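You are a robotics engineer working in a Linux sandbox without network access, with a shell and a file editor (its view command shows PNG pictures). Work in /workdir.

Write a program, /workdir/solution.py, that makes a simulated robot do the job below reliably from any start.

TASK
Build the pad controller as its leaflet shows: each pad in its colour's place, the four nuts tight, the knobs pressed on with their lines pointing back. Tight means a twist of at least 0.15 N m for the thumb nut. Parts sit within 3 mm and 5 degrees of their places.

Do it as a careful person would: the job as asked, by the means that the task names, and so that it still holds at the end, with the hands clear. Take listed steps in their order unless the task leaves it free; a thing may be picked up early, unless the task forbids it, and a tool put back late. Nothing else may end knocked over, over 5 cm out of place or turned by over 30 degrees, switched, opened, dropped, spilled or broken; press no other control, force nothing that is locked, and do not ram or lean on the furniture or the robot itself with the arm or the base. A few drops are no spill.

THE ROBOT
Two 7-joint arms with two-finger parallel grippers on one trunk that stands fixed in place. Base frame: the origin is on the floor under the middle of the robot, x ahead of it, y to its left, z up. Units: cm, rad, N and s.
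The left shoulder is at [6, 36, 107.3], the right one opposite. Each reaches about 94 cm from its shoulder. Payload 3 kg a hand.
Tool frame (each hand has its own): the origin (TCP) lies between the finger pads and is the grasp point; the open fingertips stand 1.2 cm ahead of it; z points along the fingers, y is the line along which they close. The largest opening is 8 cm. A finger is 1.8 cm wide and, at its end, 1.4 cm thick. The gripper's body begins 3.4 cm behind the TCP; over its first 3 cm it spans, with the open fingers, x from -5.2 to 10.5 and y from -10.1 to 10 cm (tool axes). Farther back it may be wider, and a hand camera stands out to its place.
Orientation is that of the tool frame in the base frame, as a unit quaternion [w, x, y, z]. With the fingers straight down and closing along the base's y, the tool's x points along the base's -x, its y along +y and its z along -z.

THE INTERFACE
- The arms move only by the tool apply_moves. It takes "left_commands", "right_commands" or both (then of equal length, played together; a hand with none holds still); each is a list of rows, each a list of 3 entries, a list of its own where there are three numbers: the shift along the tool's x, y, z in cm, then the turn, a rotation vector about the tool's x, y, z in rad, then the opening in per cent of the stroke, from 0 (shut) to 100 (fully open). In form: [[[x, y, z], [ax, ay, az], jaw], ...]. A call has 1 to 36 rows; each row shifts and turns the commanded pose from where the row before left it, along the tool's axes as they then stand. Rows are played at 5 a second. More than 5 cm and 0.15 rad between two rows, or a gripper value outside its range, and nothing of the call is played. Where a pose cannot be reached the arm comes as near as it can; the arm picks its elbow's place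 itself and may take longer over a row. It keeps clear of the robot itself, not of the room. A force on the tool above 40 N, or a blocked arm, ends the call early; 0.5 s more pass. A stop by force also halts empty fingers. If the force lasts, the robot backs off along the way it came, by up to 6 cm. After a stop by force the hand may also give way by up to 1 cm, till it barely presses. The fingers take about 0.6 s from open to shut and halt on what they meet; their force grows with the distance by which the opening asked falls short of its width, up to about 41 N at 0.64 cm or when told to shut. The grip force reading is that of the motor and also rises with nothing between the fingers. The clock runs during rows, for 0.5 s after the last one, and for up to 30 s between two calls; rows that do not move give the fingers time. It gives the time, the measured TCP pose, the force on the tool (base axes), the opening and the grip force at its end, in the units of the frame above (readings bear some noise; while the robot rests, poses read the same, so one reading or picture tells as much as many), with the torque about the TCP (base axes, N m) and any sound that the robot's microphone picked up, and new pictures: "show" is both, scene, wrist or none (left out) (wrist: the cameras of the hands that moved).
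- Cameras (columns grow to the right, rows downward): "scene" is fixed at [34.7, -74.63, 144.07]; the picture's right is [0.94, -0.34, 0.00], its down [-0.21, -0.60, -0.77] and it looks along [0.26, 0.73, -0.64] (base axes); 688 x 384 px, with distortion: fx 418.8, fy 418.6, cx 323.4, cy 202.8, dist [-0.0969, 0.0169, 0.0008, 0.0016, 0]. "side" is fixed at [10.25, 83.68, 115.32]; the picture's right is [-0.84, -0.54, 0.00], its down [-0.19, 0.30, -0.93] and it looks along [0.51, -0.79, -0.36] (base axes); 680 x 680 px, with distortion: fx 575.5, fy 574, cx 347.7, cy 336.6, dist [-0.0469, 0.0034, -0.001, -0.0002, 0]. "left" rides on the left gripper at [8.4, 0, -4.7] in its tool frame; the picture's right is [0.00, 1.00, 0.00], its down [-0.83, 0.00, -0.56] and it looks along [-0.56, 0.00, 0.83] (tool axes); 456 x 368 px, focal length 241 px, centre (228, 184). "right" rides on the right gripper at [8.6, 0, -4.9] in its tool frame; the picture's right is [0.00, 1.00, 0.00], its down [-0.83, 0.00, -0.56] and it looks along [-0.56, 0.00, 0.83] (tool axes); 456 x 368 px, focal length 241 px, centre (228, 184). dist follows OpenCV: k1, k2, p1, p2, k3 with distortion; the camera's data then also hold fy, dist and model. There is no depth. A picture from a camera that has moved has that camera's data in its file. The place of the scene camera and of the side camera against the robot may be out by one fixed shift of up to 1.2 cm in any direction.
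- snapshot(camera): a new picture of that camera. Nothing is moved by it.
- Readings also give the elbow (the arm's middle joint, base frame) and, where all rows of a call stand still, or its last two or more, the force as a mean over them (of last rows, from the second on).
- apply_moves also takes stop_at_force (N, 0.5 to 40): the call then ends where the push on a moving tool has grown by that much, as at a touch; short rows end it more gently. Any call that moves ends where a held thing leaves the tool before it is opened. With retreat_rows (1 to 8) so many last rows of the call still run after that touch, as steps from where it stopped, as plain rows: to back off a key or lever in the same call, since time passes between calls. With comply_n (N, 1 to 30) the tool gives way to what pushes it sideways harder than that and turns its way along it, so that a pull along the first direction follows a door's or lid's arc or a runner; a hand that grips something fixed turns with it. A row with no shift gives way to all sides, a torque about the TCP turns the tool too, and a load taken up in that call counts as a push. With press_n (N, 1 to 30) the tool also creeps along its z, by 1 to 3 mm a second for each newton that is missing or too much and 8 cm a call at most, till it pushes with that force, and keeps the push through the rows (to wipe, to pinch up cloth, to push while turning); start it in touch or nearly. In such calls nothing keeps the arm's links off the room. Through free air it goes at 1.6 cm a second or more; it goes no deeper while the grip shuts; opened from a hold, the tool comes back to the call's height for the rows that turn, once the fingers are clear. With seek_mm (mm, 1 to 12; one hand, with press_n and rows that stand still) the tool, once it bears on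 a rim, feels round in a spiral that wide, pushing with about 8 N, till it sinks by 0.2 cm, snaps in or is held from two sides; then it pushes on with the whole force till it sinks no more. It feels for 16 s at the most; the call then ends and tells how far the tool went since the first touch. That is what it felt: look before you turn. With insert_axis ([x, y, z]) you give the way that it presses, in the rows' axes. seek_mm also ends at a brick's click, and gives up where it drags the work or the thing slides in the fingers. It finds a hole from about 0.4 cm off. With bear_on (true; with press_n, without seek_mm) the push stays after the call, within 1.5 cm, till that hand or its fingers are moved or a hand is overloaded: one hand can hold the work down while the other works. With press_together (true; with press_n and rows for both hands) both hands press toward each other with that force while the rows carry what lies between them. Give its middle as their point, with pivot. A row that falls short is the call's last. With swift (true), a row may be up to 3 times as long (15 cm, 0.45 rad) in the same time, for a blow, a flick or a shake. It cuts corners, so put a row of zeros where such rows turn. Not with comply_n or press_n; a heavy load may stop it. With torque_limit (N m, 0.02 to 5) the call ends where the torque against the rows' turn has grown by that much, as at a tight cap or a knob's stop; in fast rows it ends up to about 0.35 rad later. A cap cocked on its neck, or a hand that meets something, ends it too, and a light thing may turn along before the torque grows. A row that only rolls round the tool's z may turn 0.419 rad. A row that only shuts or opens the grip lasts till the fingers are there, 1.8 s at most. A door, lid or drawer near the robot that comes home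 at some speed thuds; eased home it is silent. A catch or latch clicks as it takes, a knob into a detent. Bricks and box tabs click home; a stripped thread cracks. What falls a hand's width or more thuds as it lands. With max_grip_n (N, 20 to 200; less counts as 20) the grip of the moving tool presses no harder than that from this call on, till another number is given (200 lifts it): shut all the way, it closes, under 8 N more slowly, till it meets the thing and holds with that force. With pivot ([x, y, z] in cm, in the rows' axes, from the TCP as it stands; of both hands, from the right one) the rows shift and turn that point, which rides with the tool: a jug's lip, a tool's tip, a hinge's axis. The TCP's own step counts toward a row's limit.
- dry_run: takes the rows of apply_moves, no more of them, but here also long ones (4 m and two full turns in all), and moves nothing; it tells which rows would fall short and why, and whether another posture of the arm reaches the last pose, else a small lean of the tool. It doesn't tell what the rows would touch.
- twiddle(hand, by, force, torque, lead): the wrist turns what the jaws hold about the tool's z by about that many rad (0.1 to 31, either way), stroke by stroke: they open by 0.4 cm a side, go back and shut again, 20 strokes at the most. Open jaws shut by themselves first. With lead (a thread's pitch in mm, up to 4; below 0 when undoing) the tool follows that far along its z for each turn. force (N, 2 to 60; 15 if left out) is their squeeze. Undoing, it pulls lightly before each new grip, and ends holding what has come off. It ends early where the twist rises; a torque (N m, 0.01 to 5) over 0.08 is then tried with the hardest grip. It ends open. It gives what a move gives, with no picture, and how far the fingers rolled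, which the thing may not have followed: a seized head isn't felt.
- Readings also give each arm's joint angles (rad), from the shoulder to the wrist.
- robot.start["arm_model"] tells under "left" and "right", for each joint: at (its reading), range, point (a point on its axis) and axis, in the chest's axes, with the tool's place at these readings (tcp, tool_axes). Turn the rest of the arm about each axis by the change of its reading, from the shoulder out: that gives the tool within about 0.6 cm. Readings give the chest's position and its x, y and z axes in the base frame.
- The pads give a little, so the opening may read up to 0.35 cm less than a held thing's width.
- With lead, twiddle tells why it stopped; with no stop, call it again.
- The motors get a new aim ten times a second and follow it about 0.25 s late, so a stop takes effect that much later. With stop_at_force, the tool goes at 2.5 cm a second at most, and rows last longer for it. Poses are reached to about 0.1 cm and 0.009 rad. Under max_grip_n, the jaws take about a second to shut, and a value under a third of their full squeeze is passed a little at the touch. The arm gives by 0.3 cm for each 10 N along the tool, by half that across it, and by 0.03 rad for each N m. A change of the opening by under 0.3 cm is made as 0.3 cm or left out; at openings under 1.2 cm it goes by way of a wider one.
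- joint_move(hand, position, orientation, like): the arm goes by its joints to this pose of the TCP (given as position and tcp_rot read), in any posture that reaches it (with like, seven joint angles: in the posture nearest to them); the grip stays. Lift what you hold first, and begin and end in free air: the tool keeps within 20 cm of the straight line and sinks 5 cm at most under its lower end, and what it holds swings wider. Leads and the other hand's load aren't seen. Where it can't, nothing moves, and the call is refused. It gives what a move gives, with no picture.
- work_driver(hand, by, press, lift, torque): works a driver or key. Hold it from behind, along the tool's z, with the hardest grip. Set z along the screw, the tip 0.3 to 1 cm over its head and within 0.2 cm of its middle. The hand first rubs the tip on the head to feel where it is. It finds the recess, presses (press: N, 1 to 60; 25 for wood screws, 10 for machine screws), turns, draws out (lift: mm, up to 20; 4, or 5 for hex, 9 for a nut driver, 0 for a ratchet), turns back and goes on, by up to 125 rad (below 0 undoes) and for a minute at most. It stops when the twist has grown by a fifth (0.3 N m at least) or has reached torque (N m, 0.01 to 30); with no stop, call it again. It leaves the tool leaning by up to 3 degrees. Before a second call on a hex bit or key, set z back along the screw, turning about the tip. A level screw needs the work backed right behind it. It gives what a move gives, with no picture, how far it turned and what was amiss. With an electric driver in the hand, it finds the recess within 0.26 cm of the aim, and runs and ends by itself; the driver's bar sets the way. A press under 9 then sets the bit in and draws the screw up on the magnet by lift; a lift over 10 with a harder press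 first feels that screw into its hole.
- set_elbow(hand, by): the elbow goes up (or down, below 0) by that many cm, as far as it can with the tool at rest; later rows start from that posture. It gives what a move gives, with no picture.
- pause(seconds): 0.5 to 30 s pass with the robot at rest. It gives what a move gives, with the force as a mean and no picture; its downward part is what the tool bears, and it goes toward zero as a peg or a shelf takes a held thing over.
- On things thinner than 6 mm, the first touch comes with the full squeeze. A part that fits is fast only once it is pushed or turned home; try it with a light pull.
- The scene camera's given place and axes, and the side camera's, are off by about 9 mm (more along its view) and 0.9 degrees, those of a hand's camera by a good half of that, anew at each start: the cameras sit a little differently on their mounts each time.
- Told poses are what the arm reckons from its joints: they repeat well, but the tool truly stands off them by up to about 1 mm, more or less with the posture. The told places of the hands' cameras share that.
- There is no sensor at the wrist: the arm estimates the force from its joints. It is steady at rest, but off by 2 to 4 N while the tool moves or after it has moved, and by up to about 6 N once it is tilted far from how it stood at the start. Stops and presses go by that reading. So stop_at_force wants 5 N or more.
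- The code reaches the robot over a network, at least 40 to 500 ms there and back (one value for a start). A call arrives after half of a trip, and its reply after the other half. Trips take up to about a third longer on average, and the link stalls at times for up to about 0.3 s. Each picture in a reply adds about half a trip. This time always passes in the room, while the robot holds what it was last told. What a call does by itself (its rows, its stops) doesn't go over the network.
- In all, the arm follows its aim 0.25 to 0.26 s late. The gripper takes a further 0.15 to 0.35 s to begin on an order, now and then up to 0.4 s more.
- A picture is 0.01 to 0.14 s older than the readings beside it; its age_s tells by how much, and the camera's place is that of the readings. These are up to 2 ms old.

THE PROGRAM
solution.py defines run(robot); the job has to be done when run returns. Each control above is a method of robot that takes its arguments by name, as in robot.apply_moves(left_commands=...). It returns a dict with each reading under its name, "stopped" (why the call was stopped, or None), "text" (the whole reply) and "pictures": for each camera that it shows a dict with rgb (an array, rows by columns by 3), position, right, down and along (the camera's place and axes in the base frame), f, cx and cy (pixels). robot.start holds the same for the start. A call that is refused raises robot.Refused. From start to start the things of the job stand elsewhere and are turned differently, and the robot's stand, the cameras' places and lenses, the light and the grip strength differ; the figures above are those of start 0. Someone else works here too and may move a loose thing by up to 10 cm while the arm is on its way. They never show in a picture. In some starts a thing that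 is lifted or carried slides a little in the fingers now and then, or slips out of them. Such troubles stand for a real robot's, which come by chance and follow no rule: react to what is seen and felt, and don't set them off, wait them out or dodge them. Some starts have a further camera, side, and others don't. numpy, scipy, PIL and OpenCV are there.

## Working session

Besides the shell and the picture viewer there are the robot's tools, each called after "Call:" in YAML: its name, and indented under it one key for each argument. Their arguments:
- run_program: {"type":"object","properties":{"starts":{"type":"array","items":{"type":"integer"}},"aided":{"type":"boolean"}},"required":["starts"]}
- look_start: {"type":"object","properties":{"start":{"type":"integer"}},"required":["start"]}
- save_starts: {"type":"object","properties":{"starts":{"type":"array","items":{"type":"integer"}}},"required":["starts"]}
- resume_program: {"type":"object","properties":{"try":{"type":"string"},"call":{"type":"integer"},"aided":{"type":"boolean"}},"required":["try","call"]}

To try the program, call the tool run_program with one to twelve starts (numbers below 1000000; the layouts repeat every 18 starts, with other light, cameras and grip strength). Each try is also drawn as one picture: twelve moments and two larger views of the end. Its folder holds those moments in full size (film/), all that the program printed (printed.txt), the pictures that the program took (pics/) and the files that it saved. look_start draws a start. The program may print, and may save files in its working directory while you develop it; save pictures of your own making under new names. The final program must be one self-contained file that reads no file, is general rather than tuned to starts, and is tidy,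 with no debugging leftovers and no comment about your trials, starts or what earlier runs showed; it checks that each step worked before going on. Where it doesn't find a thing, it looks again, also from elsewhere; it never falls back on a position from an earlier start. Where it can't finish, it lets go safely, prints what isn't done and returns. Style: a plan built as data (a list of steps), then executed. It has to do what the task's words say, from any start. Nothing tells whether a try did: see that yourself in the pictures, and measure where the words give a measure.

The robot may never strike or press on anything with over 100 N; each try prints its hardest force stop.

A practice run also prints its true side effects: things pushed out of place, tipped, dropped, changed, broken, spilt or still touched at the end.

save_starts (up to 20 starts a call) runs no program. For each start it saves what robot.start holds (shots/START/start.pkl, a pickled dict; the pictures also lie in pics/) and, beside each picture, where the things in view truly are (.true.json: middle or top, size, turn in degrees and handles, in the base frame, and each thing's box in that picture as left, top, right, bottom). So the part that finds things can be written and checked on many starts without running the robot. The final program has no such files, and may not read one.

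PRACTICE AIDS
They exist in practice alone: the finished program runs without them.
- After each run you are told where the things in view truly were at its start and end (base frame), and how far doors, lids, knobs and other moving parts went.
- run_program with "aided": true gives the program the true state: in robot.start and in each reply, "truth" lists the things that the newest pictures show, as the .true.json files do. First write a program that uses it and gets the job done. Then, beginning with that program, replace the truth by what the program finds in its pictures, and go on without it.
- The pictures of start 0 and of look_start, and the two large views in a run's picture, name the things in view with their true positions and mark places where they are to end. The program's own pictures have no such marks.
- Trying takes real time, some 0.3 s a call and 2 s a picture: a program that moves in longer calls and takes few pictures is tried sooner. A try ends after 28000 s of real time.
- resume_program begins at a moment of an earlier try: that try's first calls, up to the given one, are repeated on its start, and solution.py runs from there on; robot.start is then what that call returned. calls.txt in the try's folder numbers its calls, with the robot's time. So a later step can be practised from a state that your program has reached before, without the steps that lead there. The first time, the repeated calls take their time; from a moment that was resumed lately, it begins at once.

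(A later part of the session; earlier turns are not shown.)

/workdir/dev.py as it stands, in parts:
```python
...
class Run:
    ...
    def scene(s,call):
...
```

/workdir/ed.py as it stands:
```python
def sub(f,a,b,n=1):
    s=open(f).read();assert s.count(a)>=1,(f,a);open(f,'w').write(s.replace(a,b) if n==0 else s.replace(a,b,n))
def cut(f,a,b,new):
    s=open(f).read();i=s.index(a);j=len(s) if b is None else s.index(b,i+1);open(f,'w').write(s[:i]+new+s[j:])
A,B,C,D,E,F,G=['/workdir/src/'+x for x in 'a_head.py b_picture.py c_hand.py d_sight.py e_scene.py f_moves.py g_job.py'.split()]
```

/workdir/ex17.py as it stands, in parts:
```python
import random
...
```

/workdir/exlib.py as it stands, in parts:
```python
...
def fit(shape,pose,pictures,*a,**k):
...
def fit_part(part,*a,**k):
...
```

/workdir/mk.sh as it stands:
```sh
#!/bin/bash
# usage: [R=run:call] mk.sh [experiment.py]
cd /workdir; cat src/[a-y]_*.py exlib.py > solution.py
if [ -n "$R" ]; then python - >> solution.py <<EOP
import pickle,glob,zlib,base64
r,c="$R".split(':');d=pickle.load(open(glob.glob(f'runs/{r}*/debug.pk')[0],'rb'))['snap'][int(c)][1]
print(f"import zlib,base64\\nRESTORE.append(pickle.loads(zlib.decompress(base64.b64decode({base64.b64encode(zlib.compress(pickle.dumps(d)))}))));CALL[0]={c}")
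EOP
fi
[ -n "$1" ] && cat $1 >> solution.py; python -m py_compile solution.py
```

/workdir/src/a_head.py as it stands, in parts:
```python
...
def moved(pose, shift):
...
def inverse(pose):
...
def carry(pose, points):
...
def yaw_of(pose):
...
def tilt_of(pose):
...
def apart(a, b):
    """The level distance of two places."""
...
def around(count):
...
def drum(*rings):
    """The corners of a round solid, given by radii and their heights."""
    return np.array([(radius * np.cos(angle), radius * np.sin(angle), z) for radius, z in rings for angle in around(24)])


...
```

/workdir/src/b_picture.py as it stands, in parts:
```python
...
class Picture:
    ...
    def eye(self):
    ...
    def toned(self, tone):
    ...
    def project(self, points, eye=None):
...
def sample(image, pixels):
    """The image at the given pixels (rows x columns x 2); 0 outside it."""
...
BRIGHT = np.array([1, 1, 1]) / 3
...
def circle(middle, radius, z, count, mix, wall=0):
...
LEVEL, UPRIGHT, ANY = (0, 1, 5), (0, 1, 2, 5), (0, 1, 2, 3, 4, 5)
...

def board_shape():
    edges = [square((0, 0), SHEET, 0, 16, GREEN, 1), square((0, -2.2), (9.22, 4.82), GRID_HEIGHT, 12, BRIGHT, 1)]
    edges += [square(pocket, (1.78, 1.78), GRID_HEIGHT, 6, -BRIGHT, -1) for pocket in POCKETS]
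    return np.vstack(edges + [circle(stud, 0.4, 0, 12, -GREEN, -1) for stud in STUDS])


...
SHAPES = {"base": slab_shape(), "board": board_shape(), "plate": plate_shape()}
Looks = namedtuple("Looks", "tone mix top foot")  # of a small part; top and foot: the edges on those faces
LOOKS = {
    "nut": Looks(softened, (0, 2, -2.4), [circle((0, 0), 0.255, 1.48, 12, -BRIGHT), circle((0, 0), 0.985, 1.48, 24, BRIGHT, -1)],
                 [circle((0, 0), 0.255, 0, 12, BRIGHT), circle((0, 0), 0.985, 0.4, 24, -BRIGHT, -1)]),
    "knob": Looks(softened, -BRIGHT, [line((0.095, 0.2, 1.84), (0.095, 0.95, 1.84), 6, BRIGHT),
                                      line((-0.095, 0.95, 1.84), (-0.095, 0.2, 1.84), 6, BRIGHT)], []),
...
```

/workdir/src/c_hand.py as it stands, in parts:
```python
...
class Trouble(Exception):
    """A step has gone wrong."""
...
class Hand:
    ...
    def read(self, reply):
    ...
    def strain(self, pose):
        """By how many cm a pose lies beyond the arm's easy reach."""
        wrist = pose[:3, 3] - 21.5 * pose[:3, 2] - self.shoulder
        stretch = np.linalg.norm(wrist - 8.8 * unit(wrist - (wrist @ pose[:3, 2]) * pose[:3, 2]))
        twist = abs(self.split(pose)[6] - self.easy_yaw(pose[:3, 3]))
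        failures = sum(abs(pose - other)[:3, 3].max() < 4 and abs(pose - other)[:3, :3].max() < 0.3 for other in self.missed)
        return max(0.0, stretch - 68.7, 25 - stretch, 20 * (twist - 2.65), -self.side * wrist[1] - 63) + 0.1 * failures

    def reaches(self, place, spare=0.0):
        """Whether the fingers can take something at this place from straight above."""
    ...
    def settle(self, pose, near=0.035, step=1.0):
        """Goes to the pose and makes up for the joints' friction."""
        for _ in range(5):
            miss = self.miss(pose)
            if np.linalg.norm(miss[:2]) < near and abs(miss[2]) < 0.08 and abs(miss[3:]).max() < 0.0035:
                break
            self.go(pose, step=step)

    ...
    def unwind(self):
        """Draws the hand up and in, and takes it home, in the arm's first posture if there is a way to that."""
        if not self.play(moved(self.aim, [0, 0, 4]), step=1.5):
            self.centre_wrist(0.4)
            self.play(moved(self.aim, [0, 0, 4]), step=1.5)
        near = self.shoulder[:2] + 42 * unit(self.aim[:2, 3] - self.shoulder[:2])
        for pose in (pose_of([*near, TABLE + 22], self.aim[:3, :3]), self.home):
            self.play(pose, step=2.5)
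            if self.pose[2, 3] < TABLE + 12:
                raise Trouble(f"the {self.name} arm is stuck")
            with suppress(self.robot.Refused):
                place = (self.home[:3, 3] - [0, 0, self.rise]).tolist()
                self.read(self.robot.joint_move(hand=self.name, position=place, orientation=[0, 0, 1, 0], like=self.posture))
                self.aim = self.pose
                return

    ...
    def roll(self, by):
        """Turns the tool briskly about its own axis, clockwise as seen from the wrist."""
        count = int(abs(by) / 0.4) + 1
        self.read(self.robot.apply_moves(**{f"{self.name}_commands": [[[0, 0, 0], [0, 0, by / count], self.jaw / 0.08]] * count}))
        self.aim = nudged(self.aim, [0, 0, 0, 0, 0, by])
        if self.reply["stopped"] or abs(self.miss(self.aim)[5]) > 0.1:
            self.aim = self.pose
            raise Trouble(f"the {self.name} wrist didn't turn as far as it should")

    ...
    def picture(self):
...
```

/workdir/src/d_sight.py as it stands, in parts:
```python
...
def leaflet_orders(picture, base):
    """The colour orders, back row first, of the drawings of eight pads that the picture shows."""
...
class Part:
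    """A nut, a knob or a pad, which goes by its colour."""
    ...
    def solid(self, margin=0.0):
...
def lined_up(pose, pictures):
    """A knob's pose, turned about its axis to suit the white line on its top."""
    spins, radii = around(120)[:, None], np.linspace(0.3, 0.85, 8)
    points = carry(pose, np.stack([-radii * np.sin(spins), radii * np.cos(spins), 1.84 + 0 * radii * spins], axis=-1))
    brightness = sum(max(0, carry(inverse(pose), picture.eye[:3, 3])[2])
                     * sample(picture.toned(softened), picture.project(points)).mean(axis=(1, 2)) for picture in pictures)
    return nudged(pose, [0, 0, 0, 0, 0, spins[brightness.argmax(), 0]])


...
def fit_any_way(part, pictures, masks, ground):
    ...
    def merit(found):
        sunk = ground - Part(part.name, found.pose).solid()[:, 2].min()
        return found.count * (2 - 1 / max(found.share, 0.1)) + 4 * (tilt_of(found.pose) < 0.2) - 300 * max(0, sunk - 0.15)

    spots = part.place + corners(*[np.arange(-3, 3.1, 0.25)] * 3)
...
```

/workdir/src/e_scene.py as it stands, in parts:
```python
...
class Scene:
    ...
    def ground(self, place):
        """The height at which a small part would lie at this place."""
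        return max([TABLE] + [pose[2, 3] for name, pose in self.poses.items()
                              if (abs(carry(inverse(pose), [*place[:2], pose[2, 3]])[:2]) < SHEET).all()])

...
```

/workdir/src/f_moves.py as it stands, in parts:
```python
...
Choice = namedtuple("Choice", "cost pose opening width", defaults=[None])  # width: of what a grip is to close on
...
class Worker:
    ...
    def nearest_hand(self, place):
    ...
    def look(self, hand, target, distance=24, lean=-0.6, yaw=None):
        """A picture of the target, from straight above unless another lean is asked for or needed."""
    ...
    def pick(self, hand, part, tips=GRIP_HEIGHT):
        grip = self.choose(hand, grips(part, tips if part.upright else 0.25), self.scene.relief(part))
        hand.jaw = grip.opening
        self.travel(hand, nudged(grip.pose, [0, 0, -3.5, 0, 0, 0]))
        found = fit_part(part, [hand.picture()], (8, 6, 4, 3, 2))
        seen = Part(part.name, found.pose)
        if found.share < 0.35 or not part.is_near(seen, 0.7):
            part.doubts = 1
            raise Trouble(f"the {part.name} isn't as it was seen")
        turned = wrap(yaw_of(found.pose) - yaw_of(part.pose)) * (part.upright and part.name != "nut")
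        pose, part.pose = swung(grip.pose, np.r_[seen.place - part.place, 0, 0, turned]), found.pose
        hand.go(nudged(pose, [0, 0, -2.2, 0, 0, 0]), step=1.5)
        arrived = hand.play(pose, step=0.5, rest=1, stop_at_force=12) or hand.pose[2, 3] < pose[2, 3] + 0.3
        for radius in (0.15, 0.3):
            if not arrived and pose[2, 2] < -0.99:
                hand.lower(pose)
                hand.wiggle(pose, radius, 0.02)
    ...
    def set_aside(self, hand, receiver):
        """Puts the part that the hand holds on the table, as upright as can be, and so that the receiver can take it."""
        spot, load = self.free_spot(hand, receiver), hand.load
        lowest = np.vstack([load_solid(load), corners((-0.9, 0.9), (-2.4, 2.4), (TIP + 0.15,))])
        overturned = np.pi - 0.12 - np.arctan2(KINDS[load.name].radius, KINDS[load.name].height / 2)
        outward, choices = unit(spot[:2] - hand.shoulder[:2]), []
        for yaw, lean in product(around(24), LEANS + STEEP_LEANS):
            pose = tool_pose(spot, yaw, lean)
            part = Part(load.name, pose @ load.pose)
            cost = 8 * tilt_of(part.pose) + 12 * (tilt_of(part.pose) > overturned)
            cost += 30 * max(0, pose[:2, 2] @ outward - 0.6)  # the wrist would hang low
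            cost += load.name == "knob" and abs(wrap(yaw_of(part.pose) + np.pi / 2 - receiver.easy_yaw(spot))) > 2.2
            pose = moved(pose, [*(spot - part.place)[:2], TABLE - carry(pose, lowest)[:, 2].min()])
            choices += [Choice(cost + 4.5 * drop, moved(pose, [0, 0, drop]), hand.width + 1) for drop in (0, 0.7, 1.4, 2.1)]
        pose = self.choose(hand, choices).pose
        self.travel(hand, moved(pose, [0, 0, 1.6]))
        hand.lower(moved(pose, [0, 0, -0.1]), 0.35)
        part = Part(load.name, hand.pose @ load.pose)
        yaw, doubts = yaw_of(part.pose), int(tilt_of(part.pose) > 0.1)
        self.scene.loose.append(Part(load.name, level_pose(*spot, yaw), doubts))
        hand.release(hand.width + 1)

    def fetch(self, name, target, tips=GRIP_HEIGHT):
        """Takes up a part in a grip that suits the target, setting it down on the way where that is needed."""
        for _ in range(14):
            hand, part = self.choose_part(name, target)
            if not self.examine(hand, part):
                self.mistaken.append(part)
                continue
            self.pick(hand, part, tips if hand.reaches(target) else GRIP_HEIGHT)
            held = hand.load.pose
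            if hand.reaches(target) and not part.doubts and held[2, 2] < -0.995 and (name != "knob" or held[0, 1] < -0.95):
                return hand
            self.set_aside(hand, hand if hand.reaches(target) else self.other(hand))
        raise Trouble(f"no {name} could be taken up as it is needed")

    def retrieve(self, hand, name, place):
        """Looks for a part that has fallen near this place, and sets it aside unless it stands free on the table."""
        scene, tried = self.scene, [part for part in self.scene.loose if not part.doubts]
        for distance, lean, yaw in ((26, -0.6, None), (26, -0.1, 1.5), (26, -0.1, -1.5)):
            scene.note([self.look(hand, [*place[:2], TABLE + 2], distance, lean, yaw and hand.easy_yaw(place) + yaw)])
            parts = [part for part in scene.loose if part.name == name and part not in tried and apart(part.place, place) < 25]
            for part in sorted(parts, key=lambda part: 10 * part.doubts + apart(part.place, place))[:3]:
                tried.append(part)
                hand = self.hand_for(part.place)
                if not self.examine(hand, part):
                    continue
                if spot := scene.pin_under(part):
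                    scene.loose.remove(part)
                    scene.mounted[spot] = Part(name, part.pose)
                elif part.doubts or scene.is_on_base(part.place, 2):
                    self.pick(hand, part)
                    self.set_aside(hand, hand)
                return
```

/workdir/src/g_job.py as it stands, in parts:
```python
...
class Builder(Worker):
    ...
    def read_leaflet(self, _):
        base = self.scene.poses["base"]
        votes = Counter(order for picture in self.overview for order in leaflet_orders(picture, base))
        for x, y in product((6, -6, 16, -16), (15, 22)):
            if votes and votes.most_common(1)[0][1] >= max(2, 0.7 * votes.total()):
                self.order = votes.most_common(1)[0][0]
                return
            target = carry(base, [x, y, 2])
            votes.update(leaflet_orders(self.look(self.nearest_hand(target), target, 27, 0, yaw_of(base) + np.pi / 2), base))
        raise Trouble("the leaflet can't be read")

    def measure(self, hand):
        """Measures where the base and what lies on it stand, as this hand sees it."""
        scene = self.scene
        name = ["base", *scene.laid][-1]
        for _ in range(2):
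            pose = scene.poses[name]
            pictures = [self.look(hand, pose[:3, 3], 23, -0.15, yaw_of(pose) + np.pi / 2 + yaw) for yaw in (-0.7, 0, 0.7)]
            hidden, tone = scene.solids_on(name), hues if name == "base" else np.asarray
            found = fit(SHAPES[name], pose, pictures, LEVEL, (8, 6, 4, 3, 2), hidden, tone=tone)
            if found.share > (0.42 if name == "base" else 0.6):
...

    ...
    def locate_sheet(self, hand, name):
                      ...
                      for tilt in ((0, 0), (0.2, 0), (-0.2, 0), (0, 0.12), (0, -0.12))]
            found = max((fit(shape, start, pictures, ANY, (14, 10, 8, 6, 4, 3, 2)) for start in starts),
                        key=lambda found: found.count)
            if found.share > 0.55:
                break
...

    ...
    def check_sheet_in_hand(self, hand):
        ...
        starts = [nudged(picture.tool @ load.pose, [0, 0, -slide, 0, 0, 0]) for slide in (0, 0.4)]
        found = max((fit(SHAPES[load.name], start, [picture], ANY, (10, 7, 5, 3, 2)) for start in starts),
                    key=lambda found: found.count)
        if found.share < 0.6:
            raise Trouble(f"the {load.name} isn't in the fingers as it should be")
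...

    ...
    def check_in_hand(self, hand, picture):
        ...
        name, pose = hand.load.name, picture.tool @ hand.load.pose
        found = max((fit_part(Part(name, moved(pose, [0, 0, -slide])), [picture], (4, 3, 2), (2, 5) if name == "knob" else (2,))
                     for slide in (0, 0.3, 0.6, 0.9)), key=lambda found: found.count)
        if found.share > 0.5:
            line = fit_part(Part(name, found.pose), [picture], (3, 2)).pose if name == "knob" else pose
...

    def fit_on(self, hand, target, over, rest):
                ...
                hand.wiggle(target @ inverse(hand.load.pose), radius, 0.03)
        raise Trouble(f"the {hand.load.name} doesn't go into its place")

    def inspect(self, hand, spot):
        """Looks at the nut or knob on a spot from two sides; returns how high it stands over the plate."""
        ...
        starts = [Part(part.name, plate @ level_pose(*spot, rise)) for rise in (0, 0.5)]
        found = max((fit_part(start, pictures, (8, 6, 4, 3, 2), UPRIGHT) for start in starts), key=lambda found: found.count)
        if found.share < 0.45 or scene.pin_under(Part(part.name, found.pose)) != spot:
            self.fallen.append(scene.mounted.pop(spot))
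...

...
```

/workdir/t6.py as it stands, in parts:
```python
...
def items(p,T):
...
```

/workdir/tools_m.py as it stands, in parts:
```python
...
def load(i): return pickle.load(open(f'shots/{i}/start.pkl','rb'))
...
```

```bash
cd /workdir; cp -r src tmp/src_036; cat > p7.py <<'EOF'
from ed import *
sub(A,'''    return np.array([(radius * np.cos(angle), radius * np.sin(angle), z) for radius, z in rings for angle in around(24)])''',
'''    return np.array([(radius * np.cos(angle), radius * np.sin(angle), z)
                     for radius, z in rings for angle in around(24)])''')
sub(B,'''    "nut": Looks(softened, (0, 2, -2.4), [circle((0, 0), 0.255, 1.48, 12, -BRIGHT), circle((0, 0), 0.985, 1.48, 24, BRIGHT, -1)],
''','''    "nut": Looks(softened, (0, 2, -2.4),
                 [circle((0, 0), 0.255, 1.48, 12, -BRIGHT), circle((0, 0), 0.985, 1.48, 24, BRIGHT, -1)],
''')
sub(C,'''        failures = sum(abs(pose - other)[:3, 3].max() < 4 and abs(pose - other)[:3, :3].max() < 0.3 for other in self.missed)
''','''        gaps = [abs(pose - other) for other in self.missed]
        failures = sum(gap[:3, 3].max() < 4 and gap[:3, :3].max() < 0.3 for gap in gaps)
''')
sub(C,'''        """Goes to the pose and makes up for the joints' friction."""''','''        """Goes to the pose and makes up for the joints' friction."""''')
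sub(C,'''                self.read(self.robot.joint_move(hand=self.name, position=place, orientation=[0, 0, 1, 0], like=self.posture))
''','''                self.read(self.robot.joint_move(hand=self.name, position=place, orientation=[0, 0, 1, 0],
                                                like=self.posture))
''')
sub(C,'''        self.read(self.robot.apply_moves(**{f"{self.name}_commands": [[[0, 0, 0], [0, 0, by / count], self.jaw / 0.08]] * count}))
''','''        row = [[0, 0, 0], [0, 0, by / count], self.jaw / 0.08]
        self.read(self.robot.apply_moves(**{f"{self.name}_commands": [row] * count}))
''')
sub(D,'''    brightness = sum(max(0, carry(inverse(pose), picture.eye[:3, 3])[2])
                     * sample(picture.toned(softened), picture.project(points)).mean(axis=(1, 2)) for picture in pictures)
''','''    brightness = sum(sample(picture.toned(softened), picture.project(points)).mean(axis=(1, 2))
                     * max(0, carry(inverse(pose), picture.eye[:3, 3])[2]) for picture in pictures)
''')
sub(D,'''        sunk = ground - Part(part.name, found.pose).solid()[:, 2].min()
        return found.count * (2 - 1 / max(found.share, 0.1)) + 4 * (tilt_of(found.pose) < 0.2) - 300 * max(0, sunk - 0.15)
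''','''        seen = Part(part.name, found.pose)
        sunk = ground - seen.solid()[:, 2].min()
        return found.count * (2 - 1 / max(found.share, 0.1)) + 4 * seen.upright - 300 * max(0, sunk - 0.15)
''')
sub(F,'''        """Puts the part that the hand holds on the table, as upright as can be, and so that the receiver can take it."""''',
'''        """Puts the held part on the table, as upright as can be, and so that the receiver can take it."""''')
sub(F,'''            choices += [Choice(cost + 4.5 * drop, moved(pose, [0, 0, drop]), hand.width + 1) for drop in (0, 0.7, 1.4, 2.1)]
''','''            choices += [Choice(cost + 4.5 * gap, moved(pose, [0, 0, gap]), hand.width + 1)
                        for gap in (0, 0.7, 1.4, 2.1)]
''')
sub(F,'''            if hand.reaches(target) and not part.doubts and held[2, 2] < -0.995 and (name != "knob" or held[0, 1] < -0.95):
''','''            square_on = held[2, 2] < -0.995 and (name != "knob" or held[0, 1] < -0.95)
            if square_on and hand.reaches(target) and not part.doubts:
''')
sub(F,'''            parts = [part for part in scene.loose if part.name == name and part not in tried and apart(part.place, place) < 25]
''','''            parts = [part for part in scene.loose
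                     if part.name == name and part not in tried and apart(part.place, place) < 25]
''')
sub(G,'''            votes.update(leaflet_orders(self.look(self.nearest_hand(target), target, 27, 0, yaw_of(base) + np.pi / 2), base))
''','''            picture = self.look(self.nearest_hand(target), target, 27, 0, yaw_of(base) + np.pi / 2)
            votes.update(leaflet_orders(picture, base))
''')
sub(G,'''            pictures = [self.look(hand, pose[:3, 3], 23, -0.15, yaw_of(pose) + np.pi / 2 + yaw) for yaw in (-0.7, 0, 0.7)]
''','''            pictures = [self.look(hand, pose[:3, 3], 23, -0.15, yaw_of(pose) + np.pi / 2 + turned)
                        for turned in (-0.7, 0, 0.7)]
''')
sub(G,'''        found = max((fit_part(Part(name, moved(pose, [0, 0, -slide])), [picture], (4, 3, 2), (2, 5) if name == "knob" else (2,))
                     for slide in (0, 0.3, 0.6, 0.9)), key=lambda found: found.count)
''','''        starts = [Part(name, moved(pose, [0, 0, -slide])) for slide in (0, 0.3, 0.6, 0.9)]
        found = best_of(fit_part(start, [picture], (4, 3, 2), (2, 5) if name == "knob" else (2,)) for start in starts)
''')
sub(G,'''        found = max((fit_part(start, pictures, (8, 6, 4, 3, 2), UPRIGHT) for start in starts), key=lambda found: found.count)
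''','''        found = best_of(fit_part(start, pictures, (8, 6, 4, 3, 2), UPRIGHT) for start in starts)
''')
sub(G,'''            found = max((fit(shape, start, pictures, ANY, (14, 10, 8, 6, 4, 3, 2)) for start in starts),
                        key=lambda found: found.count)
''','''            found = best_of(fit(shape, start, pictures, ANY, (14, 10, 8, 6, 4, 3, 2)) for start in starts)
''')
sub(G,'''        found = max((fit(SHAPES[load.name], start, [picture], ANY, (10, 7, 5, 3, 2)) for start in starts),
                    key=lambda found: found.count)
''','''        found = best_of(fit(SHAPES[load.name], start, [picture], ANY, (10, 7, 5, 3, 2)) for start in starts)
''')
sub(B,'''def board_shape():''','''def best_of(fits):
    return max(fits, key=lambda found: found.count)


def board_shape():''')
sub(G,'''        raise Trouble(f"the {hand.load.name} doesn't go into its place")
    def inspect''','''        raise Trouble(f"the {hand.load.name} doesn't go into its place")

    def inspect''') if '''into its place")
    def inspect''' in open(G).read() else None
EOF
python p7.py; sed -n 96p src/c_hand.py; awk 'length>120{print FILENAME":"FNR": "$0}' src/*.py
cat src/[a-y]_*.py > tmp/all.py; python - <<'EOF'
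import ast,re,collections
s=open('/workdir/tmp/all.py').read();t=ast.parse(s)
words=collections.Counter(re.findall(r'[A-Za-z_]\w*',s))
for n in ast.walk(t):
    if isinstance(n,(ast.FunctionDef,ast.ClassDef)) and words[n.name]<2: print('unused',n.name)
    if isinstance(n,ast.Name) and isinstance(n.ctx,ast.Store) and words[n.id]<2: print('unused',n.id)
    if isinstance(n,ast.alias) and words[n.asname or n.name]<2: print('unused',n.name)
    if isinstance(n,ast.Attribute) and isinstance(n.ctx,ast.Store) and words[n.attr]<2: print('unused',n.attr)
    if isinstance(n,ast.FunctionDef):
        loads={x.id for x in ast.walk(n) if isinstance(x,ast.Name) and isinstance(x.ctx,ast.Load)}
        for x in ast.walk(n):
            v=x.id if isinstance(x,ast.Name) and isinstance(x.ctx,ast.Store) else x.arg if isinstance(x,ast.arg) else None
            if v and v not in loads and v not in('_',): print('local unused',n.name,v)
EOF
```

```text
            self.missed.append(poses[-1])
src/c_hand.py:97:             raise (Trouble if self.reply["stopped"] else Shortfall)(f"the {self.name} hand didn't get where it was sent")
unused run
local unused ground name
local unused check_sheet_in_hand self
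local unused check_in_hand self
local unused stroke self
```

```bash
cd /workdir; cat > p8.py <<'EOF'
from ed import *
sub(C,'''            raise (Trouble if self.reply["stopped"] else Shortfall)(f"the {self.name} hand didn't get where it was sent")
''','''            kind = Trouble if self.reply["stopped"] else Shortfall
            raise kind(f"the {self.name} hand didn't get where it was sent")
''')
sub(E,'''[pose[2, 3] for name, pose in self.poses.items()
''','''[pose[2, 3] for pose in self.poses.values()
''')
EOF
python p8.py; grep -A14 Traceback runs/0[23]*/log.txt | grep -E "Error|error" | head; ./mk.sh ex17.py
```

```text
(no output)
```

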